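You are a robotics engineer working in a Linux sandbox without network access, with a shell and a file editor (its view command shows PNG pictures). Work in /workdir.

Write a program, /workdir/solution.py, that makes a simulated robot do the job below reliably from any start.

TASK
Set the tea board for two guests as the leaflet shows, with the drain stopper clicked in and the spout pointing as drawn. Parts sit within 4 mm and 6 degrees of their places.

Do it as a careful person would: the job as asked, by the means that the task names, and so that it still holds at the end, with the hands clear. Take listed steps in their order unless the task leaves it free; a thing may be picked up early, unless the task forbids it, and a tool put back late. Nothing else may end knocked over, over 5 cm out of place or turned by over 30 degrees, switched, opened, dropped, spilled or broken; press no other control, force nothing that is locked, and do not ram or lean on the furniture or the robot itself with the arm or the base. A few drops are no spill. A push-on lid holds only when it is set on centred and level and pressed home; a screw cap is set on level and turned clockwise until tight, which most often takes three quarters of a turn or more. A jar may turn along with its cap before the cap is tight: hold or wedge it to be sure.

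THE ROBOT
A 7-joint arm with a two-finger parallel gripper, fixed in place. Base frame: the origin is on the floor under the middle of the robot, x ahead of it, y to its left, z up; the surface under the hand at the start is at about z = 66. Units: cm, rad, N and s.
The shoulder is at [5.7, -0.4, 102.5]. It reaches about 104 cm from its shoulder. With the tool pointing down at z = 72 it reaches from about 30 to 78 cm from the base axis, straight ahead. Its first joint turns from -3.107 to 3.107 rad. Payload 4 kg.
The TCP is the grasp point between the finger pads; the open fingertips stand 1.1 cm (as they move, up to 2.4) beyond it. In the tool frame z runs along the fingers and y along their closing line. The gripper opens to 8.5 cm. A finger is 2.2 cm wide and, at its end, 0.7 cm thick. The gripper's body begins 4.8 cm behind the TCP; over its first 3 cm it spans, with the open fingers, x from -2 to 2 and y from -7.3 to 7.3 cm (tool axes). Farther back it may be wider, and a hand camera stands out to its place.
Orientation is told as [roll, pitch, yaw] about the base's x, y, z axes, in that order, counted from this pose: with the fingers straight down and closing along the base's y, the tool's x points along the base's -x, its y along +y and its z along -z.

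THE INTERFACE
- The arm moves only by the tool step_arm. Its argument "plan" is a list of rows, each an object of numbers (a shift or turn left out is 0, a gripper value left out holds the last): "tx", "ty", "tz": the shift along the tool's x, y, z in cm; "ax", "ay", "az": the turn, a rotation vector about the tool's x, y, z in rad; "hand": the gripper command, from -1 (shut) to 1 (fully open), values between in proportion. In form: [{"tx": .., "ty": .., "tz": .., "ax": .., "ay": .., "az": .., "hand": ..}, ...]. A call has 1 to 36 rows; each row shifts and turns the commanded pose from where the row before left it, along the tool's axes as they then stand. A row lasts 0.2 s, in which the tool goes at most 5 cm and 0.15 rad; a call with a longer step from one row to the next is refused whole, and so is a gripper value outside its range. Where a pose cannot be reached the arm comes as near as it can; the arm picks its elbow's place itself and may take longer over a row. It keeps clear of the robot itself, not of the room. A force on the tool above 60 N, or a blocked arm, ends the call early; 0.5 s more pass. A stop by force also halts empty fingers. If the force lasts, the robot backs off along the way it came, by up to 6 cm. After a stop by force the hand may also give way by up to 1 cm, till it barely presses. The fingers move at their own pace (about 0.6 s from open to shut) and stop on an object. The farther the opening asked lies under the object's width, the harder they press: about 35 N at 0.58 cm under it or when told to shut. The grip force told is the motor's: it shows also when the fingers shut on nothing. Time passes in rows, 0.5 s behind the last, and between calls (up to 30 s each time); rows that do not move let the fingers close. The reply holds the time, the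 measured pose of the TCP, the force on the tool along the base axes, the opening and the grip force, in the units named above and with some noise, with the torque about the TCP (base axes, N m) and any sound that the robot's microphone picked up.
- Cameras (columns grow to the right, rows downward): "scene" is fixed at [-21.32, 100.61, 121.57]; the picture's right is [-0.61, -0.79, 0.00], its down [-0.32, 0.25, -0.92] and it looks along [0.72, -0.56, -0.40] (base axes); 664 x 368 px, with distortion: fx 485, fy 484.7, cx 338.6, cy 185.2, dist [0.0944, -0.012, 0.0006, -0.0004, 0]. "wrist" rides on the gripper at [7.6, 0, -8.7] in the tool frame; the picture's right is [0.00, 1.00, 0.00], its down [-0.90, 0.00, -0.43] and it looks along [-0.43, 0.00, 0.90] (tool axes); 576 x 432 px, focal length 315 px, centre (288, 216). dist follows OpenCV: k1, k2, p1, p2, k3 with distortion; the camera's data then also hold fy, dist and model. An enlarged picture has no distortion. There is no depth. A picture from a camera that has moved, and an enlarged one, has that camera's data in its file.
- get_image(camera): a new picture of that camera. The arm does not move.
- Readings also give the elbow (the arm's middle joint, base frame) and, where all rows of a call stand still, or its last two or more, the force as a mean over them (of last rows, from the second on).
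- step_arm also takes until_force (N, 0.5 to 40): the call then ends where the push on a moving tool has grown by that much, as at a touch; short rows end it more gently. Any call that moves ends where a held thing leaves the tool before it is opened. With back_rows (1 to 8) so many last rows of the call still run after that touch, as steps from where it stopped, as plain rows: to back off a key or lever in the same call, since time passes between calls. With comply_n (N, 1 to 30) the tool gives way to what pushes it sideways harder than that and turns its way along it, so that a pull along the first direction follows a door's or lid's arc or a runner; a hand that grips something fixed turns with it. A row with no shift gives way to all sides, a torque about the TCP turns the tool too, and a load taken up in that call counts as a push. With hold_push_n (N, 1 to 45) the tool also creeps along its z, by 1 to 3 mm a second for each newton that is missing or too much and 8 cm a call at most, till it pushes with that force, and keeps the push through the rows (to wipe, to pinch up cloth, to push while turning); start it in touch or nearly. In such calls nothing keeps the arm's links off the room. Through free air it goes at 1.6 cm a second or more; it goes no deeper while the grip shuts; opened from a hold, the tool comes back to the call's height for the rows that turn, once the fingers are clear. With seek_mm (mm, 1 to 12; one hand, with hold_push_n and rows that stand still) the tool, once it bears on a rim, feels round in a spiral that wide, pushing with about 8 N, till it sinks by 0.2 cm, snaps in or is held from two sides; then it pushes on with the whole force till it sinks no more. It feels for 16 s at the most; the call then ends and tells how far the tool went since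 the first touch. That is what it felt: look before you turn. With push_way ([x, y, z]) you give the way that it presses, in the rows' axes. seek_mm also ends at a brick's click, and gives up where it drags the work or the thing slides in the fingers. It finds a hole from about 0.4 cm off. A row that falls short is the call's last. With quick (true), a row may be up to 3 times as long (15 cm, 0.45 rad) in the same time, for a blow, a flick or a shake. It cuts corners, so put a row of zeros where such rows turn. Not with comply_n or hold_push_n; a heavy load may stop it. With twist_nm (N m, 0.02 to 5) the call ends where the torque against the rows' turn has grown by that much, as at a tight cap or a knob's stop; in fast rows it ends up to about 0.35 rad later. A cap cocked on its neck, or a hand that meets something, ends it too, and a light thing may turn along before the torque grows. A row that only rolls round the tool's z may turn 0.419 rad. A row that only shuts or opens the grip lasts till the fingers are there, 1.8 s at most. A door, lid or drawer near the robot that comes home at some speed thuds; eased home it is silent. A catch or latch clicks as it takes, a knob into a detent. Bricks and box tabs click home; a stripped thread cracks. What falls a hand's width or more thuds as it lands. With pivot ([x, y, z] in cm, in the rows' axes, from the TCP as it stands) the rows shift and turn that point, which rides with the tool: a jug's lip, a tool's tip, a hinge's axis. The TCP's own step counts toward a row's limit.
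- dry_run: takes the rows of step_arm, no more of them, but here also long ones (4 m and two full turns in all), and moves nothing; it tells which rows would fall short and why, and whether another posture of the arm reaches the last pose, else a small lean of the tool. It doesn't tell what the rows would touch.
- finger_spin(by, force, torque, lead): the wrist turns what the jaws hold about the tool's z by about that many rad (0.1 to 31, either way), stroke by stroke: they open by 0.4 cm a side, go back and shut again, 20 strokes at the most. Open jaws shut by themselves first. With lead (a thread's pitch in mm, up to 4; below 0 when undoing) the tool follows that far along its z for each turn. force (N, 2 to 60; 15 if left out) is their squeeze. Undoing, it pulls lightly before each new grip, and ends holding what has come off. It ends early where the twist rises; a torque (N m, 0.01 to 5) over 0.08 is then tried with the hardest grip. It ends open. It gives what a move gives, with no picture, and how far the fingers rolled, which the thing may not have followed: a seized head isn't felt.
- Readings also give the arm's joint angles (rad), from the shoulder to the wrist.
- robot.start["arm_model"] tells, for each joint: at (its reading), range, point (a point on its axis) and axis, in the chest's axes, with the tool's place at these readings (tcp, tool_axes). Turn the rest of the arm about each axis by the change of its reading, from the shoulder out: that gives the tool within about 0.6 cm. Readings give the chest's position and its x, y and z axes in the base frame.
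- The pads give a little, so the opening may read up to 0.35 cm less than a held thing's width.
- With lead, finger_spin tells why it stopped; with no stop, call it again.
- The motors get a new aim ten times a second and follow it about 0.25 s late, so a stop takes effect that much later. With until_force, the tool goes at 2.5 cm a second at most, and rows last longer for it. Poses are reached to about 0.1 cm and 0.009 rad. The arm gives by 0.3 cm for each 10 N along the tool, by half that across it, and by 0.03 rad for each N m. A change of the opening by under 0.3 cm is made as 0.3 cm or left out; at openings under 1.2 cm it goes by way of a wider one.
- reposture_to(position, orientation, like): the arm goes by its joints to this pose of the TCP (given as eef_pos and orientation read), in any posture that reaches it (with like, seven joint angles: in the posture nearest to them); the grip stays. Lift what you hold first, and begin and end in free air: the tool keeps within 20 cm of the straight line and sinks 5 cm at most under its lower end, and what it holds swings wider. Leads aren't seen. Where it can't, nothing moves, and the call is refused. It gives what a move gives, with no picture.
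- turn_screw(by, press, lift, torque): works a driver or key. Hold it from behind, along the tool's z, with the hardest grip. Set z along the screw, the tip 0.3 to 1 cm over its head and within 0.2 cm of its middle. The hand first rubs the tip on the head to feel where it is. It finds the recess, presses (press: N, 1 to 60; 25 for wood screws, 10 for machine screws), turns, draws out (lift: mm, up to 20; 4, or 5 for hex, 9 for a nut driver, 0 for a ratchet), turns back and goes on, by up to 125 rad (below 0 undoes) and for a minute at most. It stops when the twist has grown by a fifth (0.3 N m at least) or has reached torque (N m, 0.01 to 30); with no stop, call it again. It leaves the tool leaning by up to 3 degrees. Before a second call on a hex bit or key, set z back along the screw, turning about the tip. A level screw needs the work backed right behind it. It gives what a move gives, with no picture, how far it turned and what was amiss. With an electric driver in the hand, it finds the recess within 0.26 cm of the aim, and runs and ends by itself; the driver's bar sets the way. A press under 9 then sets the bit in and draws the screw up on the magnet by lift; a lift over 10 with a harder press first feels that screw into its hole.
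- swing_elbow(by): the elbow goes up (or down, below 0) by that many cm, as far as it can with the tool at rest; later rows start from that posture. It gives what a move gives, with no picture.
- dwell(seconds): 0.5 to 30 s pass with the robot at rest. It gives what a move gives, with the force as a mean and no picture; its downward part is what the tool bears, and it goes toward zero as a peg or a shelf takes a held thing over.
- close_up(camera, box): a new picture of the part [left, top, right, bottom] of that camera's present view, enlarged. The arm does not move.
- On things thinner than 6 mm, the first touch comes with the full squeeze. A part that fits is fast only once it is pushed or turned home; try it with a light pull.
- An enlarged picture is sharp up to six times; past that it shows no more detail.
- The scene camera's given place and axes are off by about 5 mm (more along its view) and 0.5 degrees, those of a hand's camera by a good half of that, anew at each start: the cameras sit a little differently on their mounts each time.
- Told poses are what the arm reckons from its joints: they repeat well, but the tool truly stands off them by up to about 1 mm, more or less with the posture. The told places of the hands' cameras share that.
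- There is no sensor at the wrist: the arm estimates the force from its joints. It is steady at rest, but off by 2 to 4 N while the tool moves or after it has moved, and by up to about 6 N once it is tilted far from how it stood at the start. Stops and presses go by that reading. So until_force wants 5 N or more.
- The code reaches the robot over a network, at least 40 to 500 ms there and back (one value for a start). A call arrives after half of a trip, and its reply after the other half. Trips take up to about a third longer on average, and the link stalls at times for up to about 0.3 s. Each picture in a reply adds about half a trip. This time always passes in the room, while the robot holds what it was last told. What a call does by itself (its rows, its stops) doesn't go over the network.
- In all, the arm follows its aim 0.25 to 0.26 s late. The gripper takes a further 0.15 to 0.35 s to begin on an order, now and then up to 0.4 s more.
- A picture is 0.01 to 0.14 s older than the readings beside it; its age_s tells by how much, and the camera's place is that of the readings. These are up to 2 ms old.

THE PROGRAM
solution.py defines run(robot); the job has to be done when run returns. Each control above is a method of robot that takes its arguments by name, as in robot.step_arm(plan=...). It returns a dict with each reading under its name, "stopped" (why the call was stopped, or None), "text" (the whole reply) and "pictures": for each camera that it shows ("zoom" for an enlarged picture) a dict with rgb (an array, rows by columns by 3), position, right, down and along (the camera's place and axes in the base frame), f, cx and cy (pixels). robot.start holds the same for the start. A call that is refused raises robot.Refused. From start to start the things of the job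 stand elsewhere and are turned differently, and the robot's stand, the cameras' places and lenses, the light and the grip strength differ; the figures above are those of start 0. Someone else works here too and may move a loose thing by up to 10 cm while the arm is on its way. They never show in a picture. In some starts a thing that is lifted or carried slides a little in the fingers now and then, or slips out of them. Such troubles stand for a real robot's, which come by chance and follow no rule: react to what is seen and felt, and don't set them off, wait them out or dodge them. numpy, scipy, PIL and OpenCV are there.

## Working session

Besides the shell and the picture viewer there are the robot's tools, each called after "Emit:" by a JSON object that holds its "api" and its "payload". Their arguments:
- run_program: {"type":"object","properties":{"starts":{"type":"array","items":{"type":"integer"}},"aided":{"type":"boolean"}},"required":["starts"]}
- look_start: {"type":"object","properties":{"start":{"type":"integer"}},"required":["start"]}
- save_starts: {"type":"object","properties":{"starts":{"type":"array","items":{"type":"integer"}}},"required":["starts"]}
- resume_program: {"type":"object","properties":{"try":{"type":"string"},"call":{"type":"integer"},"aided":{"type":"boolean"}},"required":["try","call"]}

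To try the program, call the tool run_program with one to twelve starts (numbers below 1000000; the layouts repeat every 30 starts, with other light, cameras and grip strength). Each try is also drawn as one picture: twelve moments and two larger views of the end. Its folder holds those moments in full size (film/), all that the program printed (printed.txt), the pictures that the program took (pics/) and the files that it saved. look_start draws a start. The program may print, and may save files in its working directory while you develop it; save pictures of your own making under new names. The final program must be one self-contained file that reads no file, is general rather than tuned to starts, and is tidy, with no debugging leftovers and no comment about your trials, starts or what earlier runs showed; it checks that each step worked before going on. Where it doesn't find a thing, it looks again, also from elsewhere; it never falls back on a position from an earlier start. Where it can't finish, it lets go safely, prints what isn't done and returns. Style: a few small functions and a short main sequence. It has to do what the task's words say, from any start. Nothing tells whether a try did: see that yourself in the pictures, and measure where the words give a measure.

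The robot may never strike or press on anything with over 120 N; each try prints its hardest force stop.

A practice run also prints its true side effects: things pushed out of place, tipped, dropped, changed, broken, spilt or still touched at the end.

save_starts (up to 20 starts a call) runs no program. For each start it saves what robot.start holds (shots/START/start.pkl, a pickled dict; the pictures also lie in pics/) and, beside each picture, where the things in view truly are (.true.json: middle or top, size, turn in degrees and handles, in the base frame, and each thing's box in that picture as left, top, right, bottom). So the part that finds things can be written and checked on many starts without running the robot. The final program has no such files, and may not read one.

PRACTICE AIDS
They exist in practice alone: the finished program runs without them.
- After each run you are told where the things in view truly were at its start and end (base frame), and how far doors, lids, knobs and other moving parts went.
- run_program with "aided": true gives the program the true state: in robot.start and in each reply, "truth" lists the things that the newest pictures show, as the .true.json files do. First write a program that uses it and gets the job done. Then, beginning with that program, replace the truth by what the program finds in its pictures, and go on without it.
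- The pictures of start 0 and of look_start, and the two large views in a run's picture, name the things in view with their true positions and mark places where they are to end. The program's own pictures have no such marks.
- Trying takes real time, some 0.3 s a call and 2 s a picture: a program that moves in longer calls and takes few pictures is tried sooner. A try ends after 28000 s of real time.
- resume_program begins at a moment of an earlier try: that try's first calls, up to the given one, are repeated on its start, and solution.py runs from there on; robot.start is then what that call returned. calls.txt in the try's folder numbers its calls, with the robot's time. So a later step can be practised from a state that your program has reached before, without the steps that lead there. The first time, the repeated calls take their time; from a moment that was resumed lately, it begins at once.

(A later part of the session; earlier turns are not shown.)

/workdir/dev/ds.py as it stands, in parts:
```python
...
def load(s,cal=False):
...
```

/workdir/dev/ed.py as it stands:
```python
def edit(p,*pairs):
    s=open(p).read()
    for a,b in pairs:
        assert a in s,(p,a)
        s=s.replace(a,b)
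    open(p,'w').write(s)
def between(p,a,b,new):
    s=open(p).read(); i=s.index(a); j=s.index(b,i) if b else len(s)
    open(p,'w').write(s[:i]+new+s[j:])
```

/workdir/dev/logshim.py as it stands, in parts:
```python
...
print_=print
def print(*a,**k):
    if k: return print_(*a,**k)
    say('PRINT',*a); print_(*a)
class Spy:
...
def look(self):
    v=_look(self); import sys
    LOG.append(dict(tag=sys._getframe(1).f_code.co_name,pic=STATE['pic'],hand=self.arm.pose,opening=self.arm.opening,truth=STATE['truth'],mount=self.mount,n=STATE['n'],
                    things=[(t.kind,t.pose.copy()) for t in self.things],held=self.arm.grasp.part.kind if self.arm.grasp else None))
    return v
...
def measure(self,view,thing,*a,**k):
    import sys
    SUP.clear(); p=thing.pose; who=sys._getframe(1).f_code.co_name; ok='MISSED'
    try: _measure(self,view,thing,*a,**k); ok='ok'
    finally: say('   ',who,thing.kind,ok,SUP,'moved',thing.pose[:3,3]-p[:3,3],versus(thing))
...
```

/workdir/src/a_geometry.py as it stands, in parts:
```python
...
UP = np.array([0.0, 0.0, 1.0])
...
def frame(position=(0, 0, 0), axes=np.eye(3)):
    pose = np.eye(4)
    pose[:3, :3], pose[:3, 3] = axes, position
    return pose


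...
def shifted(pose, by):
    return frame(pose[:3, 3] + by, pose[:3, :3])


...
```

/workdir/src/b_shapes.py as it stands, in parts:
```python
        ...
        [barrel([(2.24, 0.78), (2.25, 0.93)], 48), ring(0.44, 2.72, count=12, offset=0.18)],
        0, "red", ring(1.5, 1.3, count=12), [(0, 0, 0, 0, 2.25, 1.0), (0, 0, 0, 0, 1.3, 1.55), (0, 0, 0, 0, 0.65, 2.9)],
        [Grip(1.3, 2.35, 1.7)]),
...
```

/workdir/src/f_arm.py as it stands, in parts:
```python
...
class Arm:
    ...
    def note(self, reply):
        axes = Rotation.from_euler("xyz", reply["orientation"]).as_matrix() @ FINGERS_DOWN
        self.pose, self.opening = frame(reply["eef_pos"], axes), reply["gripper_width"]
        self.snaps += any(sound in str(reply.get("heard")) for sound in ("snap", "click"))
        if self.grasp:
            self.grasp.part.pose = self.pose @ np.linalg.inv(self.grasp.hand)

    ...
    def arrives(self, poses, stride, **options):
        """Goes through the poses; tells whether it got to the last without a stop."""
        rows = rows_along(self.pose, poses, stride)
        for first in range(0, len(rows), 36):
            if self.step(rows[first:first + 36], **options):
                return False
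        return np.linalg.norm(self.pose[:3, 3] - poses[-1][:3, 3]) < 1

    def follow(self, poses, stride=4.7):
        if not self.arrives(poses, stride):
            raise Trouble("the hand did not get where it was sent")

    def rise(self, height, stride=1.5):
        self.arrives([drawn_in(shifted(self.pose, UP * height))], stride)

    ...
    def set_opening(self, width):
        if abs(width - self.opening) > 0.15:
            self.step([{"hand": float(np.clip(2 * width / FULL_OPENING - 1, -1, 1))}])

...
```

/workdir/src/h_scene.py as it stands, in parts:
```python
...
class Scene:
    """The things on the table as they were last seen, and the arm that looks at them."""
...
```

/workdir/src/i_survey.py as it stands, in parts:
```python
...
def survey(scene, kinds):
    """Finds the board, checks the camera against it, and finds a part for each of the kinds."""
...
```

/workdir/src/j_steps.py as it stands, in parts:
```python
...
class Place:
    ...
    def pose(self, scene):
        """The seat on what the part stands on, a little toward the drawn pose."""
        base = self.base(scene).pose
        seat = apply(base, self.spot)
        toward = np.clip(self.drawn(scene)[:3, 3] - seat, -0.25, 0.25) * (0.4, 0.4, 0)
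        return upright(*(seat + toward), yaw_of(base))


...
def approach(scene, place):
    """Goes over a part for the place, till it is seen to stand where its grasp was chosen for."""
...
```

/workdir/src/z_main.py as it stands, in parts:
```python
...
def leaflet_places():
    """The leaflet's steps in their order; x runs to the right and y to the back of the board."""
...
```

```bash
cd /workdir && cat src/i_survey.py src/j_steps.py src/z_main.py; cat dev/logshim.py
```

```text
# ---------------------------------------------------------------- looking for things

def on_table(heading, radius):
    return np.array([SHOULDER[0] + radius * np.cos(heading), SHOULDER[1] + radius * np.sin(heading), TABLE_Z])


def over(point, turn, height, tilt=None):
    """The hand, turned so far from straight out, with its camera on the point from this height."""
    azimuth = heading_of(point) + turn
    tilt = tilt or np.clip((np.hypot(*(point - SHOULDER)[:2]) - 45) / 65 * np.cos(turn), 0.2, 0.8)
    axes, back = hand_axes(azimuth, tilt), np.tan(tilt - 0.34) * np.array([np.cos(azimuth), np.sin(azimuth), 0])
    return frame(point + height * (UP - back) - axes @ CAMERA_PLACE, axes)


def beside(point, height):
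    """Hand poses that see the point from its left, from above and from its right."""
    hand = over(point, 0, height)
    return [shifted(hand, side * height * hand[:3, 1]) for side in (-0.3, 0, 0.3)]


def fan(scene, turns):
    """Hand poses that overlook the table, near and far, at these turns from the board."""
    headings = heading_of(scene.board.pose[:3, 3]) + np.array(turns)
    return [over(on_table(heading, radius), 0, 42)
            for radius, order in ((50, headings), (78, headings[::-1])) for heading in order]


def find_board(scene):
    """Finds the board and the leaflet from high up; gives the views."""
    def overview(heading):
        return over(on_table(heading, 82), 0, 56, 0.82)

    arm, views = scene.arm, []
    arm.rise(max(0, TABLE_Z + 38 - arm.pose[2, 3]), 4)
    for heading in (0.15, 0.5, -0.2):
        if arm.reposture(overview(heading)):
            break
    for headings in ((0.15, 0.5, 0.85), (1.2, 0.65, 0.3, -0.2), (-0.6, -1.1, 1.6, 2.0)):
        views += scene.views_from(map(overview, headings))
        things = {thing.kind: thing for thing in find(views, ["board", "leaflet"], [])}
        if len(things) == 2:
            scene.board, scene.things = things["board"], list(things.values())
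            return views
    raise Trouble("the board and its leaflet were not found")


def survey(scene, kinds):
    """Finds the board, checks the camera against it, and finds a part for each of the kinds."""
    far, board = find_board(scene), scene.board
    near = scene.views_from(over(board.pose[:3, 3], turn, height) for turn, height in ((-1.7, 38), (0, 32), (1.7, 38)))
    board.pose = max((board.pose, board.pose @ HALF_TURN), key=lambda pose: sum(fit_board(v, pose).score for v in near))
    near += scene.views_from(fan(scene, (0.3, -0.05, -0.4, -0.75)))
    scene.mount, board.pose = calibrate(near + far, board.pose)
    for view in near:
        view.pose = view.told @ scene.mount
    parts = find(near, kinds, scene.things)
    scene.things += parts
    scene.spots = [part.pose[:3, 3].copy() for part in parts]
    for kind in dict.fromkeys(kinds):
        for _ in range(kinds.count(kind) - sum(part.kind == kind for part in parts)):
            part = Thing(kind, board.pose)
            part.pose = search(scene, part)
            scene.things.append(part)


def search(scene, thing):
    """The pose of a thing that is not where it was noted; looks there first, then all around."""
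    spot = np.r_[thing.pose[:2, 3], TABLE_Z]
    levels = {TABLE_Z}
    if clearance(spot, [scene.board]) < 8 and thing is not scene.board:
        levels |= {TABLE_Z + 2.15, TABLE_Z + 5.5}
    if thing.base:
        levels.add(thing.pose[2, 3])
    known = [other for other in scene.without(thing) if other is not thing.base]
    for hands in (beside(spot, 32), beside(spot, 45), fan(scene, (0.9, 0.55, 0.15, -0.2, -0.55, -0.9, -1.25))):
        found = find(scene.views_from(hands), [thing.kind], known, levels)
        if found:
            return found[0].pose
    raise Trouble(f"the {thing.kind} was not found")


def relocate(scene, thing):
    scene.move(thing, turned_toward(search(scene, thing), thing.pose, thing.shape.period))
    if thing.base and clearance(thing.pose[:3, 3], [thing.base]) > 0.5:
        thing.base = None


def strays(scene, view, part):
    """Updates the other loose parts in view; gives those that are not where they were."""
    missing = []
    for thing in scene.without(part):
        if thing.shape.grips and not thing.base:
            seen = scene.fit(view, thing, 0.25)
            if seen.in_view > 0.7 and seen.support > thing.shape.least + 0.15:
                scene.move(thing, seen.pose)
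            elif seen.in_view > 0.5 and seen.score < thing.shape.least - 0.15:
                missing.append(thing)
    return missing


# ---------------------------------------------------------------- handling one part

@dataclass(eq=False)
class Place:
    kind: str
    spot: tuple             # in the frame of what the part stands on
    on: "Place" = None      # None is the board
    slack: float = 0.25     # how far over its seat the part may stand when it is let go
    part: Thing = None
    filled: bool = False

    def base(self, scene):
        return self.on.part if self.on else scene.board

    def drawn(self, scene):
        """The pose that the leaflet gives it on the board."""
        return (self.on.drawn(scene) if self.on else scene.board.pose) @ frame(self.spot)

    def pose(self, scene):
        """The seat on what the part stands on, a little toward the drawn pose."""
        base = self.base(scene).pose
        seat = apply(base, self.spot)
        toward = np.clip(self.drawn(scene)[:3, 3] - seat, -0.25, 0.25) * (0.4, 0.4, 0)
        return upright(*(seat + toward), yaw_of(base))


def viewpoint(hand):
    """Where the hand looks from at what it grips in this pose."""
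    return shifted(hand, -11 * hand[:3, 2])


def best_grasp(scene, place):
    """The best grasp of a part for the place, and the period of the yaws that it can be set down with."""
    parts = [place.part] if place.part else [thing for thing in scene.things
                                             if thing.kind == place.kind and not thing.base]
    for period in (SHAPES[place.kind].period, 0):
        grasps = [choose_grasp(part, place.pose(scene), period, scene.things) for part in parts]
        grasp = min(grasps, key=lambda one: one.cost)
        if grasp.hand is not None:
            break
    return grasp, period


def approach(scene, place):
    """Goes over a part for the place, till it is seen to stand where its grasp was chosen for."""
    checked = set()
    for _ in range(6):
        grasp, period = best_grasp(scene, place)
        part, planned = grasp.part, grasp.part.pose
        if grasp.hand is None:
            draw_nearer(scene, part)
            continue
        view = scene.look_from(viewpoint(part.pose @ grasp.hand))
        scene.measure(view, part)
        missing = [thing for thing in strays(scene, view, part) if thing not in checked]
        for thing in missing:
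            relocate(scene, thing)
        checked.update(missing)
        if not missing and stayed(planned, part.pose):
            return grasp, period
    raise Trouble(f"the {place.kind} could not be made out")


def stayed(before, after):
    return apart(before, after) < 0.5 and abs(wrap(yaw_of(after) - yaw_of(before))) < 0.2


def pick_up(scene, grasp):
    arm, part, planned = scene.arm, grasp.part, grasp.part.pose
    hand = planned @ grasp.hand
    arm.set_opening(grasp.opening)
    arm.follow([drawn_in(shifted(hand, UP * (arm.pose[2, 3] - hand[2, 3]))),
                shifted(hand, UP * (part.shape.height - grasp.grip.lowest + 1.5))], 3)
    scene.measure(scene.look(), part)
    if not stayed(planned, part.pose):
        raise Trouble(f"the {part.kind} has moved")
    hand = part.pose @ grasp.hand
    above = shifted(hand, UP * (part.shape.height - grasp.grip.lowest + 0.8))
    if not arm.arrives([above, hand], 0.5, until_force=10):
        raise Trouble(f"the fingers met something on their way to the {part.kind}")
    arm.set_opening(0)
    if abs(arm.opening - grasp.grip.width) > 0.45:
        arm.set_opening(grasp.opening)
        raise Lost(part, "did not come between the fingers")
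    held = np.linalg.inv(arm.pose) @ part.pose
    held[1, 3] = np.linalg.inv(grasp.hand)[1, 3]
    grasp.hand, grasp.origin, part.base, arm.grasp = np.linalg.inv(held), part.pose, None, grasp
    arm.rise(3, 0.8)


def line_up(scene, place, period):
    """Brings the held part over its place, by sight of both; gives the pose that it is to get."""
    arm, grasp = scene.arm, scene.arm.grasp
    target = choose_release(grasp, place.pose(scene), period, scene.things)
    turn = upright(0, 0, 0, yaw_of(target) - yaw_of(place.pose(scene)))
    scene.travel(shifted(target, UP * 3) @ grasp.hand)
    for _ in range(3):
        view = scene.look()
        scene.measure_held(view)
        scene.measure(view, place.base(scene))
        target = place.pose(scene) @ turn
        if apart(target, grasp.part.pose) < 0.4 and lean_of(grasp.part.pose) < 0.04:
            break
        arm.follow([shifted(target, UP * 3) @ grasp.hand], 1.5)
    return target


def tip_in(scene, target):
    """Dips the grate's outer corner into the board, slides it home there and levels it."""
    arm, axes = scene.arm, scene.board.pose[:3, :3]
    signs = np.sign([(target[:3, 3] - scene.board.pose[:3, 3]) @ axes[:, 0], (SHOULDER - target[:3, 3]) @ axes[:, 1], 0])
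    way, corner = axes @ signs, axes @ (signs * (7.25, 9.5, 0))
    downhill = unit(axes @ (signs * (9.5, 7.25, 0)))
    tipped = nudged(target, np.r_[UP * 1.15, np.cross(UP, downhill) * 0.85 / (corner @ downhill)])
    poses = [shifted(tipped, UP * 1.2 - 0.3 * way), shifted(tipped, -0.3 * way), shifted(tipped, 0.2 * way),
             shifted(target, UP * 0.3 + 0.2 * way)]
    arm.follow([pose @ arm.grasp.hand for pose in poses], 0.2)


def lower(scene, target, slack):
    """Lowers the held part till it bears on something; tells whether that is at the target."""
    arm, grasp = scene.arm, scene.arm.grasp
    if grasp.part.kind == "grate" and abs(wrap(yaw_of(target) - yaw_of(scene.board.pose), np.pi)) < 0.02:
        tip_in(scene, target)
    else:
        arm.follow([shifted(target, UP * 1.1) @ grasp.hand], 0.8)
        arm.follow([shifted(target, UP * 0.8) @ grasp.hand], 0.15)
    for _ in range(2):
        if not arm.touch(shifted(arm.pose, UP * (target[2, 3] - 1 - grasp.part.pose[2, 3]))):
            raise Trouble(f"nothing was felt under the {grasp.part.kind}")
        if grasp.part.pose[2, 3] < target[2, 3] + slack:
            return True
    return False


def let_go(arm):
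    """Opens the fingers a little and lifts them clear of the part."""
    part, arm.grasp = arm.grasp.part, None
    part.pose = upright(*part.pose[:3, 3], yaw_of(part.pose))
    arm.set_opening(min(arm.opening + RELEASE_GAP, FULL_OPENING))
    arm.follow([drawn_in(shifted(arm.pose, UP * height)) for height in (0.5, 1.2, 2.2, 3.4, 4.6)], 1.5)


def set_down(scene, place, period):
    """Sets the held part in its place; gives a view of it there."""
    arm, part = scene.arm, scene.arm.grasp.part
    for last in (False, False, True):
        target = line_up(scene, place, period)
        if lower(scene, target, place.slack if period == part.shape.period else 2) or last:
            break
        arm.rise(2, 0.8)
    hand = arm.pose
    let_go(arm)
    place.part, part.base, part.pose[2, 3] = part, place.base(scene), target[2, 3]
    return scene.look_from(viewpoint(hand))


def error_of(part, target):
    """How far the part is noted to be from the target; 1 is 4 mm or 6 degrees."""
    turn = wrap(yaw_of(part.pose) - yaw_of(target), part.shape.period) if part.shape.period else 0
    shift = np.linalg.norm((part.pose[:3, 3] - target[:3, 3]) * (1, 1, 0.6))
    return max(shift / 0.4, abs(turn) / 0.105, lean_of(part.pose) / 0.06)


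def sits_right(scene, place, view, tolerance):
    """Measures a part that was set down against the board."""
    part = place.part
    scene.measure(view, scene.board)
    scene.measure(view, part)
    part.pose = turned_toward(part.pose, place.pose(scene), part.shape.period)
    return error_of(part, place.pose(scene)) < tolerance


def press_home(scene, stopper):
    """Presses the stopper with the shut fingertips till it snaps in."""
    arm, snaps = scene.arm, scene.arm.snaps
    hand = fingertip_pose(apply(stopper.pose, UP * stopper.shape.height), scene.things)
    arm.set_opening(0)
    scene.travel(shifted(hand, UP * 1))
    arm.touch(shifted(hand, -UP * 0.6))
    for force in (28, 35, 42):
        if arm.snaps == snaps:
            arm.step([{}] * 15, hold_push_n=force, push_way=(-UP @ arm.pose[:3, :3]).tolist())
    arm.rise(3, 0.5)
    arm.rise(4)
    return arm.snaps > snaps


def fingertip_pose(point, things):
    """The easiest hand pose that has the shut fingertips' lowest edge on this point."""
    hands, tilts = [], []
    for tilt, azimuth in product(TILTS[:7], heading_of(point) + np.array([0, -0.6, 0.6])):
        axes = hand_axes(azimuth, tilt)
        hands.append(frame(point + axes @ (min(1.1, 5 * tilt), 0, -fingertip(0)), axes))
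        tilts.append(tilt)
    hands = np.array(hands)
    costs = pose_costs(np.array([shifted(hand, UP * 0.7) for hand in hands]), 0, things) + 3 * np.array(tilts)
    if not np.isfinite(costs.min()):
        raise Trouble("a fingertip cannot get there")
    return hands[costs.argmin()]


def draw_nearer(scene, part):
    """Draws a coaster that cannot be gripped toward the robot, with a fingertip in one of its hollows."""
    if part.kind != "coaster":
        raise Trouble(f"the {part.kind} cannot be gripped where it stands")
    arm, others = scene.arm, [thing for thing in scene.things if thing is not part]
    pulls = [-5 * np.array([np.cos(a), np.sin(a), 0]) for a in heading_of(part.pose[:3, 3]) + np.array([0, -0.5, 0.5])]
    pull = max(pulls, key=lambda way: min(clearance(part.points() + way, others).min(), 2))
    hollow = max(apply(part.pose, [(-2.7, 0, 0.95), (2.7, 0, 0.95)]), key=lambda point: point @ pull)
    hand = fingertip_pose(hollow + 0.3 * unit(pull), others)
    arm.set_opening(0)
    scene.travel(shifted(hand, UP * 1.5))
    arm.touch(shifted(hand, -UP * 0.5))
    arm.arrives([shifted(arm.pose, UP * 0.05 + pull)], 0.4, until_force=10)
    arm.rise(4)
    part.pose = shifted(part.pose, pull)
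    relocate(scene, part)


def free_hand(scene):
    """Gets the hand clear; a part that it still holds goes back where it was picked up."""
    arm, grasp = scene.arm, scene.arm.grasp
    arm.rise(4, 0.8)
    if grasp:
        scene.travel(shifted(grasp.origin, UP * 3) @ grasp.hand)
        arm.touch(shifted(grasp.origin, -UP * 0.5) @ grasp.hand)
        let_go(arm)
        grasp.part.pose = grasp.origin


def fill(scene, place):
    """Gets a part into the place, with further tries where a step goes wrong, unless its base has moved."""
    trouble = None
    for tolerance in (0.5, 0.5, 0.6, 0.7, 0.8, 0.8, 0.8):
        try:
            if trouble:
                free_hand(scene)
            if isinstance(trouble, Lost):
                relocate(scene, trouble.thing)
            if place.on and error_of(place.on.part, place.on.drawn(scene)) > 1.2:
                place.on.filled = False
                return
            grasp, period = approach(scene, place)
            if not (grasp.part.base and sits_right(scene, place, scene.look(), 0.7 * tolerance)):
                pick_up(scene, grasp)
                if not sits_right(scene, place, set_down(scene, place, period), tolerance):
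                    raise Trouble(f"the {place.kind} does not sit right")
            if place.kind == "stopper" and not press_home(scene, place.part):
                raise Trouble("the stopper did not click in")
            place.filled = True
            return
        except Trouble as newest:
            print(newest)
            trouble = newest
    raise Trouble(f"the {place.kind} could not be set in its place")


def set_aside(scene, place):
    """Takes the part out of its place, to a free spot on the table within easy reach."""
    spot = max(scene.spots, key=lambda one: min(clearance(one, scene.things), 9) - abs(np.hypot(*one[:2]) - 58) / 10)
    place.filled = False
    fill(scene, Place(place.kind, apply(np.linalg.inv(scene.board.pose), spot), part=place.part))


# ---------------------------------------------------------------- the job

def leaflet_places():
    """The leaflet's steps in their order; x runs to the right and y to the back of the board."""
    teapot, pitcher = Place("teapot", (-7.5, 5.2, 5.5)), Place("pitcher", (4.0, 5.5, 5.5))
    coasters = [Place("coaster", (x, -5.6, 5.5)) for x in (-7.3, 7.3)]
    return [Place("stopper", (*DRAIN, 2.15), slack=0.6),
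            Place("grate", (-7.3, 0, 4.55)), Place("grate", (7.3, 0, 4.55)),
            teapot, Place("tortoise", (11.3, 5.5, 5.5)), pitcher,
            Place("lid", (0, 0, 4.3), teapot), Place("sieve", (0, 0, 5.0), pitcher),
            *coasters,
            *[Place(kind, (x, 0, 0.92), coaster)
              for kind, x in (("wide cup", 2.7), ("tall cup", -2.7)) for coaster in coasters]]


def seen_in_place(scene, place, views):
    part = place.part
    score = attest(views, part, [thing for thing in scene.things if thing is not part])
    return score > part.shape.least and error_of(part, place.drawn(scene)) < 0.9


def look_over(scene, places):
    """Opens the places whose parts are not seen in them, from afar or from near, and the places under those."""
    views = scene.views_from(beside(scene.board.pose[:3, 3], 32))
    attest(views, scene.board, scene.without(scene.board))
    for place in places:
        if place.kind in ("stopper", "grate", "pitcher", "coaster") or seen_in_place(scene, place, views):
            continue
        if not seen_in_place(scene, place, scene.views_from(beside(place.part.pose[:3, 3], 24))):
            print(f"the {place.kind} has left its place")
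            place.filled = (place.on or place).filled = False


def lay_out(scene, places):
    """Fills the open places in their order, till a look over the board finds none open."""
    for _ in range(2 * len(places)):
        place = next((place for place in places if not place.filled), None)
        if place is None:
            return
        for top in places:
            if top.on is place and top.part and top.part.base is place.part:
                set_aside(scene, top)
        fill(scene, place)
        if all(place.filled for place in places):
            look_over(scene, places)


def run(robot):
    scene, places = Scene(Arm(robot)), leaflet_places()
    try:
        survey(scene, [place.kind for place in places])
        lay_out(scene, places)
    except (Trouble, robot.Refused) as trouble:
        print(trouble)
        with suppress(Trouble, robot.Refused):
            free_hand(scene)
    if not all(place.filled for place in places):
        print("not done:", ", ".join(place.kind for place in places if not place.filled))


# ---- development only: logging
import pickle, traceback
NAMES={'draining tea board':'board','bamboo grate':'grate','twin coaster':'coaster','tall aroma cup':'tall cup','wide tasting cup':'wide cup','clay teapot':'teapot','clay teapot lid':'lid','sharing pitcher':'pitcher','leaf sieve':'sieve','clay tortoise':'tortoise','drain stopper':'stopper','leaflet':'leaflet'}
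ORIGIN={'tortoise':(0,0.65,0),'leaflet':(0,-9.65,0),'teapot':(0.08,0,0)}
def true_things(T):
    out=[]
    for t in T:
        if t['name'] in NAMES:
            th=Thing(NAMES[t['name']],upright(*t['centre'][:2],t['foot_top_z'][0],np.radians(t['yaw']))@frame(ORIGIN.get(NAMES[t['name']],(0,0,0)))); th.raw=t; out.append(th)
    return out
LOG=[]; DEV=open('dev.txt','w'); STATE={'clock':0,'truth':[],'n':0}
np.set_printoptions(precision=2,suppress=True)
def say(*a): print('%4d #%d'%(STATE['clock'],STATE['n']),*a,file=DEV,flush=True)
print_=print
def print(*a,**k):
    if k: return print_(*a,**k)
    say('PRINT',*a); print_(*a)
class Spy:
    def __init__(s,robot): s.r=robot; s.start=robot.start; s.Refused=robot.Refused
    def __getattr__(s,name):
        def call(**k):
            r=getattr(s.r,name)(**k); STATE['n']+=name!='dry_run'; STATE['clock']=r.get('clock',STATE['clock']); STATE['last']=r
            if 'joint angles' in r: STATE['joints']=r['joint angles']
            if r.get('stopped') and 'as was asked' not in r['stopped']: say('STOPPED',r['stopped'][:200],r.get('eef_pos'),r.get('joint angles'))
            if 'heard' in r: say('HEARD',r['heard'])
            if 'short' in r['text']: say('SHORT',[l[:200] for l in r['text'].split('\n') if 'short' in l],r.get('joint angles'))
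            if name=='get_image': STATE['truth']=r.get('truth',[]); STATE['pic']=r['pictures']['wrist']
            return r
        return call
_look=Scene.look
def look(self):
    v=_look(self); import sys
    LOG.append(dict(tag=sys._getframe(1).f_code.co_name,pic=STATE['pic'],hand=self.arm.pose,opening=self.arm.opening,truth=STATE['truth'],mount=self.mount,n=STATE['n'],
                    things=[(t.kind,t.pose.copy()) for t in self.things],held=self.arm.grasp.part.kind if self.arm.grasp else None))
    return v
Scene.look=look
def versus(thing):
    c=[t for t in true_things(STATE['truth']) if t.kind==thing.kind]
    if not c: return ''
    t=min(c,key=lambda t:apart(t.pose,thing.pose))
    return 'err %s yaw %.1f true tilt %d'%(thing.pose[:3,3]-t.pose[:3,3],np.degrees(wrap(yaw_of(thing.pose)-yaw_of(t.pose),thing.shape.period or 1e-6)),t.raw['tilt'])
_sfit=Scene.fit; SUP=[]
def sfit(self,*a,**k):
    f=_sfit(self,*a,**k); SUP.append('%.2f/%.1f'%(f.support,f.in_view)); return f
Scene.fit=sfit
_measure=Scene.measure
def measure(self,view,thing,*a,**k):
    import sys
    SUP.clear(); p=thing.pose; who=sys._getframe(1).f_code.co_name; ok='MISSED'
    try: _measure(self,view,thing,*a,**k); ok='ok'
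    finally: say('   ',who,thing.kind,ok,SUP,'moved',thing.pose[:3,3]-p[:3,3],versus(thing))
Scene.measure=measure
_held=Scene.measure_held
def held(self,view):
    thing=self.arm.grasp.part; SUP.clear(); p=thing.pose; ok='MISSED'
    try: _held(self,view); ok='ok'
    finally: say('    held',thing.kind,ok,SUP,'moved',thing.pose[:3,3]-p[:3,3],'lean %.1f'%np.degrees(lean_of(thing.pose)),versus(thing),'w',self.arm.opening)
Scene.measure_held=held
_pick=pick_up
def pick_up(scene,grasp):
    say('pick',grasp.part.kind,grasp.part.pose[:3,3],'grip %.1f'%grasp.grip.cost,'tilt %.2f cost %.1f gap %.1f'%(np.arcsin(grasp.hand[2,0]),grasp.cost,grasp.opening-grasp.grip.width)); return _pick(scene,grasp)
_lower=lower
def lower(scene,target,*a):
    ok=_lower(scene,target,*a); say('    touch',ok,(scene.arm.grasp.part.pose[:3,3]-target[:3,3]),np.array(STATE['joints'])); return ok
_sits=sits_right
def sits_right(scene,place,*a):
    ok=_sits(scene,place,*a); say('    sits',place.kind,ok,'%.2f'%error_of(place.part,place.pose(scene)) if place.part else ''); return ok
_sight=sightings
def sightings(views,kinds,*a):
    f=_sight(views,kinds,*a)
    for k in kinds: say('    sighted',k,[(round(float(s),2),*t.pose[:3,3].round(1).tolist(),round(np.degrees(yaw_of(t.pose)))) for s,t in f if t.kind==k][:3])
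    return f
_search=search
def search(scene,thing):
    say('SEARCH',thing.kind,thing.pose[:3,3]); p=_search(scene,thing); say('FOUND',p[:3,3],versus(Thing(thing.kind,p))); return p
_mis=look_over
def look_over(scene,places):
    global attest
    _att=attest; sc=[]; n=len(LOG)
    def attest(*a): r=_att(*a); sc.append('%s %.2f'%(a[1].kind[:4],r)); return r
    w=_mis(scene,places); attest=_att
    say('FINAL',[p.kind for p in places if not p.filled],' '.join(sc),'| err',' '.join('%s %.2f'%(p.kind[:4],0.4*error_of(p.part,p.drawn(scene))) for p in places))
    T={}
    for l in LOG[n:n+3]:
        for t in true_things(l['truth']): T[t.kind,round(t.pose[0,3]),round(t.pose[1,3])]=t
    T=list(T.values())
    if T:
        b=[t for t in T if t.kind=='board'][0]; out=[]
        for p in places:
            spot=np.array(p.spot)+(p.on.spot if p.on else 0); c=[t for t in T if t.kind==p.kind]
            if not c: continue
            t=min(c,key=lambda t:apart(t.pose,b.pose@frame(spot))); rel=np.linalg.inv(b.pose)@t.pose
            out.append((p.kind,np.hypot(*(rel[:2,3]-spot[:2])),abs(rel[2,3]-spot[2]),abs(np.degrees(wrap(yaw_of(rel),t.shape.period or 1e-6))),t.raw['tilt']))
        say('TRUE',' '.join('%s %.2f/%.2f/%d/%d'%o for o in out))
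        print_('worst',len(out),*['%s %.2f'%(max(out,key=lambda o:o[i])[0],max(o[i] for o in out)) for i in (1,2,3,4)])
    return w
_run=run
def run(robot):
    try: _run(Spy(robot))
    except Exception: say(traceback.format_exc()); print_('CRASH')
    finally: pickle.dump(LOG,open('log.pkl','wb'))
```

```bash
cd /workdir && grep -h -A3 "pick tortoise" runs/01[5-8]_start*/dev.txt | grep -E "pick tortoise|held tortoise|STOPPED|PRINT" | cut -c1-220 | head -90
```

```text
 280 #120 pick tortoise [58.1  -3.44 66.  ] tilt 0.00 cost 4.8 gap 1.8
 295 #128     held tortoise ok ['0.82/0.8', '0.82/0.8', '0.82/0.8'] moved [0.   0.05 0.01] lean 0.2 err [-0.21  0.09  0.12] yaw -0.0 true tilt 1 w 3.45
 200 #109 pick tortoise [86.37  3.   66.  ] tilt 0.45 cost 4.0 gap 1.8
 213 #117     held tortoise ok ['0.75/0.8', '0.76/0.8', '0.76/0.8'] moved [-0.07  0.07  0.03] lean 0.2 err [-0.05  0.2  -0.02] yaw 0.5 true tilt 0 w 3.43
 231 #128 pick tortoise [71.35 15.73 71.47] tilt 0.00 cost 7.2 gap 1.8
 239 #134 STOPPED stopped in row 4: the held thing left the tool; the commanded pose is now the measured one [71.35, 15.69, 77.17] [0.164, 1.148, -0.199, 0.824, 0.194, 1.182, 1.765]
 239 #134 PRINT the tortoise slipped out of the fingers
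 253 #142 pick tortoise [71.26 16.72 71.5 ] tilt 0.15 cost 6.4 gap 1.8
 263 #150     held tortoise ok ['0.73/0.8', '0.74/0.8', '0.74/0.8'] moved [-0.    0.01 -0.01] lean 0.4 err [-0.13  0.1  -0.02] yaw -0.2 true tilt 0 w 3.43
 230 #124 pick tortoise [59.7  -3.82 66.  ] tilt 0.15 cost 4.6 gap 1.8
 242 #132     held tortoise ok ['0.84/0.8', '0.85/0.8', '0.88/0.8'] moved [ 0.   -0.08 -0.  ] lean 0.1 err [-0.23 -0.1  -0.04] yaw 0.4 true tilt 0 w 3.44
 221 #109 pick tortoise [61.44 -5.65 66.  ] tilt 0.15 cost 4.9 gap 1.8
 235 #117     held tortoise ok ['0.84/0.8', '0.85/0.8', '0.84/0.8'] moved [-0.09  0.01  0.04] lean 0.1 err [-0.08  0.02  0.02] yaw -0.7 true tilt 0 w 3.46
 233 #109 pick tortoise [58.31 -9.54 66.  ] grip 0.0 tilt 0.00 cost 4.5 gap 1.8
 247 #117     held tortoise ok ['0.73/0.8', '0.75/0.8', '0.75/0.8'] moved [ 0.06 -0.09  0.  ] lean 0.5 err [-0.13 -0.06  0.03] yaw -0.1 true tilt 0 w 3.47
 253 #126 pick tortoise [48.7  -7.92 66.01] grip 0.0 tilt 0.00 cost 4.9 gap 1.8
 268 #134     held tortoise ok ['0.86/0.8', '0.87/0.8', '0.87/0.8'] moved [-0.03  0.01  0.02] lean 0.4 err [-0.1  -0.02  0.07] yaw 0.4 true tilt 1 w 3.44
 262 #125 pick tortoise [ 58.38 -13.23  66.01] grip 0.0 tilt 0.00 cost 4.3 gap 1.8
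 276 #133     held tortoise ok ['0.64/0.8', '0.66/0.8', '0.66/0.8'] moved [-0.07  0.08  0.05] lean 0.4 err [-0.21  0.05  0.09] yaw 0.1 true tilt 0 w 3.43
 233 #122 pick tortoise [76.18  2.55 66.  ] grip 0.0 tilt 0.15 cost 4.3 gap 1.8
 246 #130     held tortoise ok ['0.81/0.8', '0.82/0.8', '0.70/0.8'] moved [-0.03  0.07 -0.  ] lean 0.4 err [-0.13  0.04  0.01] yaw -0.0 true tilt 0 w 3.44
 215 #109 pick tortoise [58.36 -2.09 66.  ] grip 0.0 tilt 0.00 cost 4.3 gap 1.8
 227 #117     held tortoise ok ['0.78/0.8', '0.77/0.8', '0.78/0.8'] moved [-0.03 -0.04  0.  ] lean 0.3 err [-0.08  0.04  0.07] yaw 0.4 true tilt 0 w 3.46
 214 #109 pick tortoise [ 53.96 -15.17  66.01] grip 0.0 tilt 0.00 cost 4.2 gap 1.8
 227 #117     held tortoise ok ['0.78/0.8', '0.79/0.8', '0.79/0.8'] moved [-0.01  0.04  0.  ] lean 0.0 err [-0.15  0.03  0.05] yaw 0.2 true tilt 0 w 3.44
 240 #109 pick tortoise [55.02 -1.66 66.  ] grip 0.0 tilt 0.00 cost 4.5 gap 1.8
 254 #117     held tortoise ok ['0.81/0.8', '0.82/0.8', '0.82/0.8'] moved [-0.06  0.05  0.04] lean 0.3 err [-0.18 -0.07 -0.02] yaw 0.4 true tilt 0 w 3.44
 253 #109 pick tortoise [65.38 -8.42 66.  ] grip 0.0 tilt 0.00 cost 4.2 gap 1.8
 268 #117     held tortoise ok ['0.83/0.8', '0.84/0.8', '0.83/0.8'] moved [-0.06 -0.17  0.04] lean 0.4 err [-0.18 -0.19  0.02] yaw -0.1 true tilt 0 w 3.46
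 221 #110 pick tortoise [ 61.45 -11.11  66.  ] grip 5.0 tilt 0.00 cost 8.7 gap 1.8
 241 #119     held tortoise ok ['0.66/0.9', '0.69/0.9', '0.69/0.9'] moved [-0.09  0.02 -0.04] lean 0.1 err [-0.18 -0.14  0.02] yaw -0.5 true tilt 1 w 5.83
 234 #110 pick tortoise [ 63.76 -11.54  66.  ] grip 0.0 tilt 0.00 cost 4.1 gap 1.8
 247 #118     held tortoise ok ['0.73/0.8', '0.75/0.8', '0.74/0.8'] moved [-0.04  0.06 -0.  ] lean 0.4 err [-0.01  0.02 -0.02] yaw 0.0 true tilt 0 w 3.44
 272 #130 pick tortoise [62.49 -2.36 66.  ] grip 0.0 tilt 0.00 cost 4.4 gap 1.8
 289 #138     held tortoise ok ['0.78/0.8', '0.79/0.8', '0.79/0.8'] moved [ 0.03  0.07 -0.04] lean 0.3 err [0.15 0.   0.07] yaw -0.3 true tilt 1 w 3.44
 359 #192 pick tortoise [ 54.68 -17.33  66.  ] grip 0.0 tilt -0.45 cost 5.2 gap 1.8
 375 #200     held tortoise ok ['0.45/0.8', '0.41/0.8', '0.19/0.7'] moved [-0.01 -0.03  0.03] lean 0.2 err [0.01 0.02 0.08] yaw 0.3 true tilt 0 w 3.45
 239 #110 pick tortoise [48.95 -7.33 66.  ] grip 0.0 tilt -0.15 cost 5.0 gap 1.8
 263 #119     held tortoise ok ['0.62/0.8', '0.63/0.8', '0.63/0.8'] moved [ 0.    0.06 -0.01] lean 0.5 err [-0.08  0.01 -0.04] yaw -0.3 true tilt 0 w 3.45
 268 #109 pick tortoise [54.38 -3.6  66.  ] grip 0.0 tilt 0.00 cost 4.2 gap 1.8
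 286 #117     held tortoise ok ['0.73/0.8', '0.74/0.8', '0.74/0.8'] moved [ 0.02 -0.02 -0.02] lean 0.4 err [-0.2   0.01  0.02] yaw -0.9 true tilt 0 w 3.46
 346 #165 pick tortoise [50.78 -9.13 66.  ] grip 0.0 tilt 0.00 cost 4.4 gap 1.8
 367 #174     held tortoise ok ['0.64/0.8', '0.65/0.8', '0.65/0.8'] moved [ 0.   -0.09 -0.02] lean 0.4 err [ 0.11 -0.05  0.13] yaw 0.1 true tilt 1 w 3.44
 304 #170 pick tortoise [ 54.77 -13.57  66.  ] grip 0.0 tilt 0.00 cost 4.2 gap 1.8
 320 #178     held tortoise ok ['0.75/0.8', '0.74/0.8', '0.75/0.8'] moved [-0.04 -0.07  0.03] lean 0.2 err [-0.14 -0.09  0.04] yaw -0.7 true tilt 0 w 3.44
 243 #110 pick tortoise [62.49 -2.36 66.  ] grip 0.0 tilt 0.00 cost 4.4 gap 1.8
 260 #118     held tortoise ok ['0.82/0.8', '0.84/0.8', '0.84/0.8'] moved [-0.08 -0.05  0.01] lean 0.2 err [0.07 0.02 0.13] yaw 0.1 true tilt 2 w 3.56
 275 #130 pick tortoise [66.18 30.95 71.49] grip 0.0 tilt 0.00 cost 6.6 gap 1.8
 286 #138     held tortoise ok ['0.79/0.9', '0.79/0.9', '0.79/0.9'] moved [-0.06  0.09  0.02] lean 0.1 err [ 0.09  0.04 -0.01] yaw -0.3 true tilt 0 w 3.8
 230 #109 pick tortoise [ 54.76 -13.57  66.  ] grip 0.0 tilt 0.00 cost 4.3 gap 1.8
 237 #114 STOPPED stopped in row 1: the force on the tool passed its limit at 60 N (the readings are from after the stop); the commanded pose is now the measured one [54.81, -13.64, 68.82] [-0.284, 0.96, -0.019, 1.635, 0
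 245 #117     held tortoise ok ['0.82/0.8', '0.82/0.8', '0.82/0.8'] moved [ 0.06 -0.05 -0.05] lean 0.1 err [-0.05 -0.04  0.09] yaw -0.4 true tilt 0 w 3.44
```

```bash
cd /workdir && grep -H "STOPPED" runs/01[5-8]_start*/dev.txt | cut -c1-260 | head -40; ls runs/018_start2; cat dev/t_zoom.py; cat dev/logs.py
```

```text
runs/015_start17/dev.txt: 239 #134 STOPPED stopped in row 4: the held thing left the tool; the commanded pose is now the measured one [71.35, 15.69, 77.17] [0.164, 1.148, -0.199, 0.824, 0.194, 1.182, 1.765]
runs/015_start6/dev.txt: 130 #64 STOPPED stopped in row 5: the held thing left the tool; the commanded pose is now the measured one [76.72, 7.81, 78.0] [0.147, 1.108, 0.054, 0.88, -0.005, 1.002, -0.251]
runs/016_start11/dev.txt: 215 #97 STOPPED stopped in row 4: the held thing left the tool; the commanded pose is now the measured one [51.46, 6.63, 72.41] [-0.047, 0.857, -0.288, 1.806, 0.429, 0.543, 0.347]
runs/016_start11/dev.txt: 217 #98 STOPPED stopped in row 5: the held thing left the tool; the commanded pose is now the measured one [51.44, 6.57, 76.38] [-0.075, 0.778, -0.33, 1.798, 0.394, 0.634, 0.379]
runs/017_start12/dev.txt: 349 #190 STOPPED stopped in row 8: the held thing left the tool; the commanded pose is now the measured one [68.35, 9.17, 78.39] [0.262, 1.011, 0.264, 1.094, -0.255, 1.058, -1.239]
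runs/018_start2/dev.txt: 237 #114 STOPPED stopped in row 1: the force on the tool passed its limit at 60 N (the readings are from after the stop); the commanded pose is now the measured one [54.81, -13.64, 68.82] [-0.284, 0.96, -0.019, 1.635, 0.04, 0.55, 0.192
calls.txt
dev.txt
film
film.png
log.pkl
pics
printed.txt
solution.py
from logs import *
ims=[]; k=sys.argv[1]
for a in sys.argv[2:]:
    run,ns=a.split(':'); L=load_log('runs/'+run)
    for l in L:
        if str(l['n']) in ns.split(','):
            v=view_of(l); t=min([t for t in l['W'] if t.kind==k],key=lambda t:apart(t.pose,l['hand']))
            f=fit(v,t.shape,t.pose,(.1,.1,.03,0,0,.02))
            s=min(7,250/(v.focal*(t.shape.radius+.4)/np.linalg.norm(t.pose[:3,3]-v.pose[:3,3])))
            im=overlay(v,[(k,f.pose)],s)
            c=(v.pixels(apply(t.pose,[(0,0,t.shape.height/2)]))[0]*s).astype(int); 
            im=cv2.copyMakeBorder(im,400,400,400,400,0); r=260
            ims.append(im[c[1]+400-r:c[1]+400+r,c[0]+400-r:c[0]+400+r].copy()); cv2.putText(ims[-1],'%s %d %.2f'%(run,l['n'],f.support),(5,20),0,.6,(255,255,0))
while len(ims)%3: ims.append(0*ims[0])
cv2.imwrite('m.png',np.vstack([np.hstack(ims[i:i+3]) for i in range(0,len(ims),3)])[...,::-1])
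from ds import *
np.set_printoptions(precision=2,suppress=True,linewidth=200)
def load_log(run):
    L=pickle.load(open(run+'/log.pkl','rb'))
    for l in L:
        raw=[t for t in l['truth'] if t['name'] in NAMES]
        l['W']=[Thing(k,p) for k,p in true_things(raw)]
        for t,r in zip(l['W'],raw): t.tilt=r['tilt']
        l['run']=run
    return L
def view_of(l,m=None): return View(l['pic'],l['hand'],l['opening'],l['mount'] if m is None else m)
```

```bash
cd /workdir && sed -n 108,120p runs/018_start2/calls.txt | cut -c1-400; grep -n -B4 -A8 "60 N" runs/018_start2/dev.txt | cut -c1-260; python3 - <<'E'
import json
T=json.load(open('start0/pics/000_scene.true.json')) if __import__('os').path.exists('start0/pics/000_scene.true.json') else None
import glob
f=sorted(glob.glob('shots/*/pics/*scene.true.json'))[0]
T=json.load(open(f))
for t in (T if isinstance(T,list) else T.get('things',T)):
    if 'tort' in t['name']: print(t)
E
```

```text
108 230.4 s step_arm
109 230.6 s get_image
110 232.1 s step_arm
111 233.5 s step_arm
112 233.7 s get_image
113 236.1 s step_arm
114 237.6 s step_arm
115 239.1 s step_arm
116 245.2 s step_arm
117 245.4 s get_image
118 246.8 s step_arm
119 247.9 s step_arm
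120 250.6 s step_arm
49- 226 #107     sits teapot True 0.10
50- 230 #109     approach tortoise ok ['0.82/1.0', '0.82/1.0', '0.75/1.0'] moved [-0.01 -0.01  0.  ] err [-0.09 -0.05  0.  ] yaw -0.0 true tilt 0
51- 230 #109 pick tortoise [ 54.76 -13.57  66.  ] grip 0.0 tilt 0.00 cost 4.3 gap 1.8
52- 233 #112     pick_up tortoise ok ['0.82/1.0', '0.82/1.0', '0.68/1.0'] moved [-0.05 -0.04  0.01] err [-0.13 -0.09  0.02] yaw -0.6 true tilt 0
53: 237 #114 STOPPED stopped in row 1: the force on the tool passed its limit at 60 N (the readings are from after the stop); the commanded pose is now the measured one [54.81, -13.64, 68.82] [-0.284, 0.96, -0.019, 1.635, 0.04, 0.55, 0.192]
54- 245 #117     held tortoise ok ['0.82/0.8', '0.82/0.8', '0.82/0.8'] moved [ 0.06 -0.05 -0.05] lean 0.1 err [-0.05 -0.04  0.09] yaw -0.4 true tilt 0 w 3.44
55- 245 #117     line_up board ok ['0.97/0.2', '0.97/0.2'] moved [0. 0. 0.] err [-0.02 -0.05  0.02] yaw -0.0 true tilt 0
56- 250 #120     touch True [ 0.03  0.03 -0.05] [ 0.36  0.99  0.01  1.29 -0.    0.88 -0.36]
57- 256 #125     sits_right board ok ['0.96/0.3', '0.96/0.3'] moved [-0.  0. -0.] err [-0.03 -0.05  0.02] yaw -0.1 true tilt 0
58- 256 #125     sits_right tortoise ok ['0.81/1.0', '0.81/1.0', '0.71/1.0'] moved [ 0.05 -0.02 -0.  ] err [-0.12 -0.05  0.02] yaw 0.3 true tilt 0
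59- 256 #125     sits tortoise True 0.20
60- 259 #127     approach pitcher ok ['0.92/0.9', '0.92/0.9'] moved [ 0.03 -0.05  0.  ] err [-0.05 -0.01  0.01] yaw -0.0 true tilt 0
61- 259 #127 pick pitcher [55.15 -3.81 66.01] grip 0.0 tilt 0.00 cost 0.5 gap 1.8
{'name': 'clay tortoise', 'centre': [57.6, -3.5, 67.3], 'size': [3.9, 5.8, 2.5], 'yaw': -92.0, 'tilt': 0, 'foot_top_z': [66.0, 68.5], 'box': [448, 180, 466, 191]}
```

```bash
cd /workdir && cat dev/build.sh && cat > dev/exp_tort.py <<'E'


def run(robot):
    spy=Spy(robot); scene, places = Scene(Arm(spy)), leaflet_places()
    survey(scene, [place.kind for place in places]); arm=scene.arm
    place=[p for p in places if p.kind=='tortoise'][0]
    grasp, period = approach(scene, place); part=grasp.part
    for lowest in (0.3,0.12,0.9):
      for dy in (0,0.1,-0.1,0.2,-0.2,0.3,-0.3,0.45,-0.45):
        if lowest!=0.3 and abs(dy) in (0.1,0.3): continue
        hand=part.pose@grasp.hand
        arm.set_opening(grasp.opening)
        arm.follow([shifted(hand, UP * (part.shape.height - grasp.grip.lowest + 1.5))], 3)
        scene.measure(scene.look(), part); before=part.pose
        hand=part.pose@frame((0,dy,lowest-0.3))@grasp.hand
        arm.arrives([shifted(hand,UP*3),hand],0.5,until_force=10)
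        r=spy.step_arm(plan=[{'hand':-1}]); arm.note(r)
        r2=spy.step_arm(plan=[{}]*3); arm.note(r2)
        arm.set_opening(grasp.opening); arm.rise(3.7); scene.measure(scene.look(), part)
        print_('low',lowest,'dy',dy,'w',r['gripper_width'],r2['gripper_width'],'F',r['force'],r2['force'],'STOP' if r['stopped'] else '','moved',(np.linalg.inv(before)@part.pose)[:2,3])
E
python3 - <<'E'
import sys; sys.path.insert(0,'dev')
from ed import edit
edit('src/b_shapes.py',('[(0, 0, 0, 0, 2.25, 1.0), (0, 0, 0, 0, 1.3, 1.55)','[(0, 0, 0, 0, 2.25, 1.2), (0, 0, 0, 0, 1.3, 1.55)'))
E
dev/build.sh dev/logshim.py dev/exp_tort.py
```

```text
#!/bin/bash
cd /workdir
cat src/[a-z]_*.py "$@" > solution.py
```

Emit:
{"api": "run_program", "payload": {"starts": [2,4], "aided": true}}

```text
start 2: the program ran to its end; ended at 270 s after 185 calls; force stops 0; side effects: none; picture: runs/019_start2/film.png
truly, at the start (base frame, cm): draining tea board middle [55.5, 32.0, 68.7], turned -90.0 degrees; bamboo grate middle [54.5, 61.3, 67.4], turned -53.0 degrees; twin coaster middle [59.8, 8.3, 66.6], turned -93.0 degrees; tall aroma cup middle [40.7, 21.4, 68.6], turned -55.0 degrees; wide tasting cup middle [39.6, 28.5, 67.5], turned 160.0 degrees; bamboo grate middle [74.6, -14.8, 67.4], turned -94.0 degrees; twin coaster middle [73.9, 6.7, 66.6], turned -178.0 degrees; tall aroma cup middle [39.3, 37.5, 68.6], turned 78.0 degrees; wide tasting cup middle [38.9, 13.7, 67.5], turned 132.0 degrees; clay teapot middle [50.9, 8.3, 68.5], turned -82.0 degrees; clay teapot lid middle [42.1, 4.1, 67.4], turned -123.0 degrees; sharing pitcher middle [55.2, -3.8, 69.3], turned -84.0 degrees; leaf sieve middle [45.7, -4.7, 67.3], turned -165.0 degrees; clay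 tortoise middle [54.2, -13.5, 67.3], turned -92.0 degrees; drain stopper middle [62.1, -0.2, 66.9], turned 84.0 degrees
truly, at the end (base frame, cm): draining tea board middle [55.5, 32.0, 68.7], turned -90.0 degrees; bamboo grate middle [54.5, 61.3, 67.4], turned -53.0 degrees; twin coaster middle [59.8, 8.3, 66.6], turned -93.0 degrees; tall aroma cup middle [40.7, 21.4, 68.6], turned -55.0 degrees; wide tasting cup middle [39.6, 28.5, 67.5], turned 160.0 degrees; bamboo grate middle [74.6, -14.8, 67.4], turned -94.0 degrees; twin coaster middle [73.9, 6.7, 66.6], turned -178.0 degrees; tall aroma cup middle [39.3, 37.5, 68.6], turned 78.0 degrees; wide tasting cup middle [38.9, 13.7, 67.5], turned 132.0 degrees; clay teapot middle [50.9, 8.3, 68.5], turned -82.0 degrees; clay teapot lid middle [42.1, 4.1, 67.4], turned -123.0 degrees; sharing pitcher middle [55.2, -3.8, 69.3], turned -84.0 degrees; leaf sieve middle [45.7, -4.7, 67.3], turned -165.0 degrees; clay tortoise middle [54.4, -15.1, 67.3], turned -94.0 degrees; drain stopper middle [62.1, -0.2, 66.9], turned 84.0 degrees
low 0.3 dy 0 w 3.44 3.44 F [2.0, -1.0, 1.8] [1.7, -1.1, 1.7]  moved [ 0.07 -0.02]
low 0.3 dy 0.1 w 3.44 3.44 F [1.1, -1.9, 2.6] [1.3, -1.6, 2.7]  moved [0.07 0.01]
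low 0.3 dy -0.1 w 3.44 3.44 F [3.1, 0.2, 1.5] [2.9, 0.2, 1.7]  moved [ 0.1  -0.02]
low 0.3 dy 0.2 w 3.44 3.44 F [0.7, 0.7, 1.0] [0.6, 0.7, 0.8]  moved [0.13 0.03]
low 0.3 dy -0.2 w 3.44 3.44 F [0.4, 0.8, 2.3] [0.5, 0.6, 2.2]  moved [0.1  0.02]
low 0.3 dy 0.3 w 3.44 3.44 F [0.7, -0.6, 1.6] [0.7, -0.8, 1.7]  moved [ 0.06 -0.01]
low 0.3 dy -0.3 w 3.48 3.48 F [1.3, -0.1, 1.1] [1.1, 0.0, 1.1]  moved [0.11 0.07]
low 0.3 dy 0.45 w 3.44 3.44 F [0.2, -0.7, 2.3] [0.6, -0.7, 2.4]  moved [0.07 0.02]
low 0.3 dy -0.45 w 3.44 3.44 F [1.1, 1.1, 1.3] [1.2, 1.0, 1.4]  moved [0.14 0.07]
low 0.12 dy 0 w 3.72 3.72 F [1.2, -0.5, 0.7] [1.3, -0.4, 0.8]  moved [ 0.01 -0.01]
low 0.12 dy 0.2 w 3.8 3.8 F [0.5, -0.7, -1.0] [0.6, -0.8, -1.0]  moved [0.15 0.05]
low 0.12 dy -0.2 w 3.68 3.68 F [1.2, 0.2, 2.9] [1.3, 0.2, 2.8]  moved [0.03 0.11]
low 0.12 dy 0.45 w 3.44 3.44 F [0.4, -0.4, 3.0] [0.4, -0.3, 3.3]  moved [0.18 0.04]
low 0.12 dy -0.45 w 3.44 3.44 F [0.9, 0.0, 4.1] [0.9, 0.1, 4.1]  moved [0.11 0.11]
low 0.9 dy 0 w 3.28 3.28 F [0.5, 0.6, -0.8] [0.7, 0.6, -0.9]  moved [ 0.12 -0.01]
low 0.9 dy 0.2 w 3.32 3.32 F [2.1, 0.3, 0.5] [2.0, 0.4, 0.3]  moved [-0.    0.01]
low 0.9 dy -0.2 w 3.28 3.28 F [0.6, -0.9, 0.0] [0.6, -1.2, -0.2]  moved [ 0.05 -0.  ]
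low 0.9 dy 0.45 w 3.32 3.32 F [1.3, 0.5, -0.4] [1.5, 0.6, -0.3]  moved [0.05 0.02]
low 0.9 dy -0.45 w 3.32 3.32 F [0.9, 0.8, 0.2] [0.9, 0.8, 0.1]  moved [ 0.13 -0.02]

start 4: the program crashed; ended at 60 s after 25 calls; force stops 0; side effects: none; picture: runs/019_start4/film.png
truly, at the start (base frame, cm): draining tea board middle [55.5, 42.0, 68.7], turned -90.0 degrees; bamboo grate middle [63.2, 70.9, 67.4], turned -163.0 degrees; twin coaster middle [61.2, 16.9, 66.6], turned -81.0 degrees; tall aroma cup middle [40.5, 61.7, 68.6], turned 166.0 degrees; wide tasting cup middle [74.8, 44.5, 67.5], turned 165.0 degrees; bamboo grate middle [74.9, -1.9, 67.4], turned -78.0 degrees; twin coaster middle [71.9, 18.0, 66.6], turned -51.0 degrees; tall aroma cup middle [38.0, 41.8, 68.6], turned -55.0 degrees; wide tasting cup middle [38.4, 30.0, 67.5], turned 172.0 degrees; clay teapot middle [51.5, 16.7, 68.5], turned -85.0 degrees; clay teapot lid middle [42.4, 18.1, 67.4], turned -93.0 degrees; sharing pitcher middle [59.3, 6.5, 69.3], turned -90.0 degrees; leaf sieve middle [50.8, 6.3, 67.3], turned -84.0 degrees; clay tortoise middle [57.9, -2.4, 67.3], turned -51.0 degrees; drain stopper middle [43.5, 8.3, 66.9], turned -35.0 degrees
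truly, at the end (base frame, cm): draining tea board middle [55.5, 42.0, 68.7], turned -90.0 degrees; bamboo grate middle [63.2, 70.9, 67.4], turned -163.0 degrees; twin coaster middle [61.2, 16.9, 66.6], turned -81.0 degrees; tall aroma cup middle [40.5, 61.7, 68.6], turned 166.0 degrees; wide tasting cup middle [74.8, 44.5, 67.5], turned 165.0 degrees; bamboo grate middle [74.9, -1.9, 67.4], turned -78.0 degrees; twin coaster middle [71.9, 18.0, 66.6], turned -51.0 degrees; tall aroma cup middle [38.0, 41.8, 68.6], turned -55.0 degrees; wide tasting cup middle [38.4, 30.0, 67.5], turned 172.0 degrees; clay teapot middle [51.5, 16.7, 68.5], turned -85.0 degrees; clay teapot lid middle [42.4, 18.1, 67.4], turned -93.0 degrees; sharing pitcher middle [59.3, 6.5, 69.3], turned -90.0 degrees; leaf sieve middle [50.8, 6.3, 67.3], turned -84.0 degrees; clay tortoise middle [57.9, -2.4, 67.3], turned -51.0 degrees; drain stopper middle [43.5, 8.3, 66.9], turned -35.0 degrees
Traceback (most recent call last):
  File "solution.py", line 1453, in run
    survey(scene, [place.kind for place in places]); arm=scene.arm
    ~~~~~~^^^^^^^^^^^^^^^^^^^^^^^^^^^^^^^^^^^^^^^^^
  File "solution.py", line 971, in survey
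    far, board = find_board(scene), scene.board
                 ~~~~~~~~~~^^^^^^^
  File "solution.py", line 966, in find_board
    raise Trouble("the board and its leaflet were not found")
<run_path>.Trouble: the board and its leaflet were not found
```

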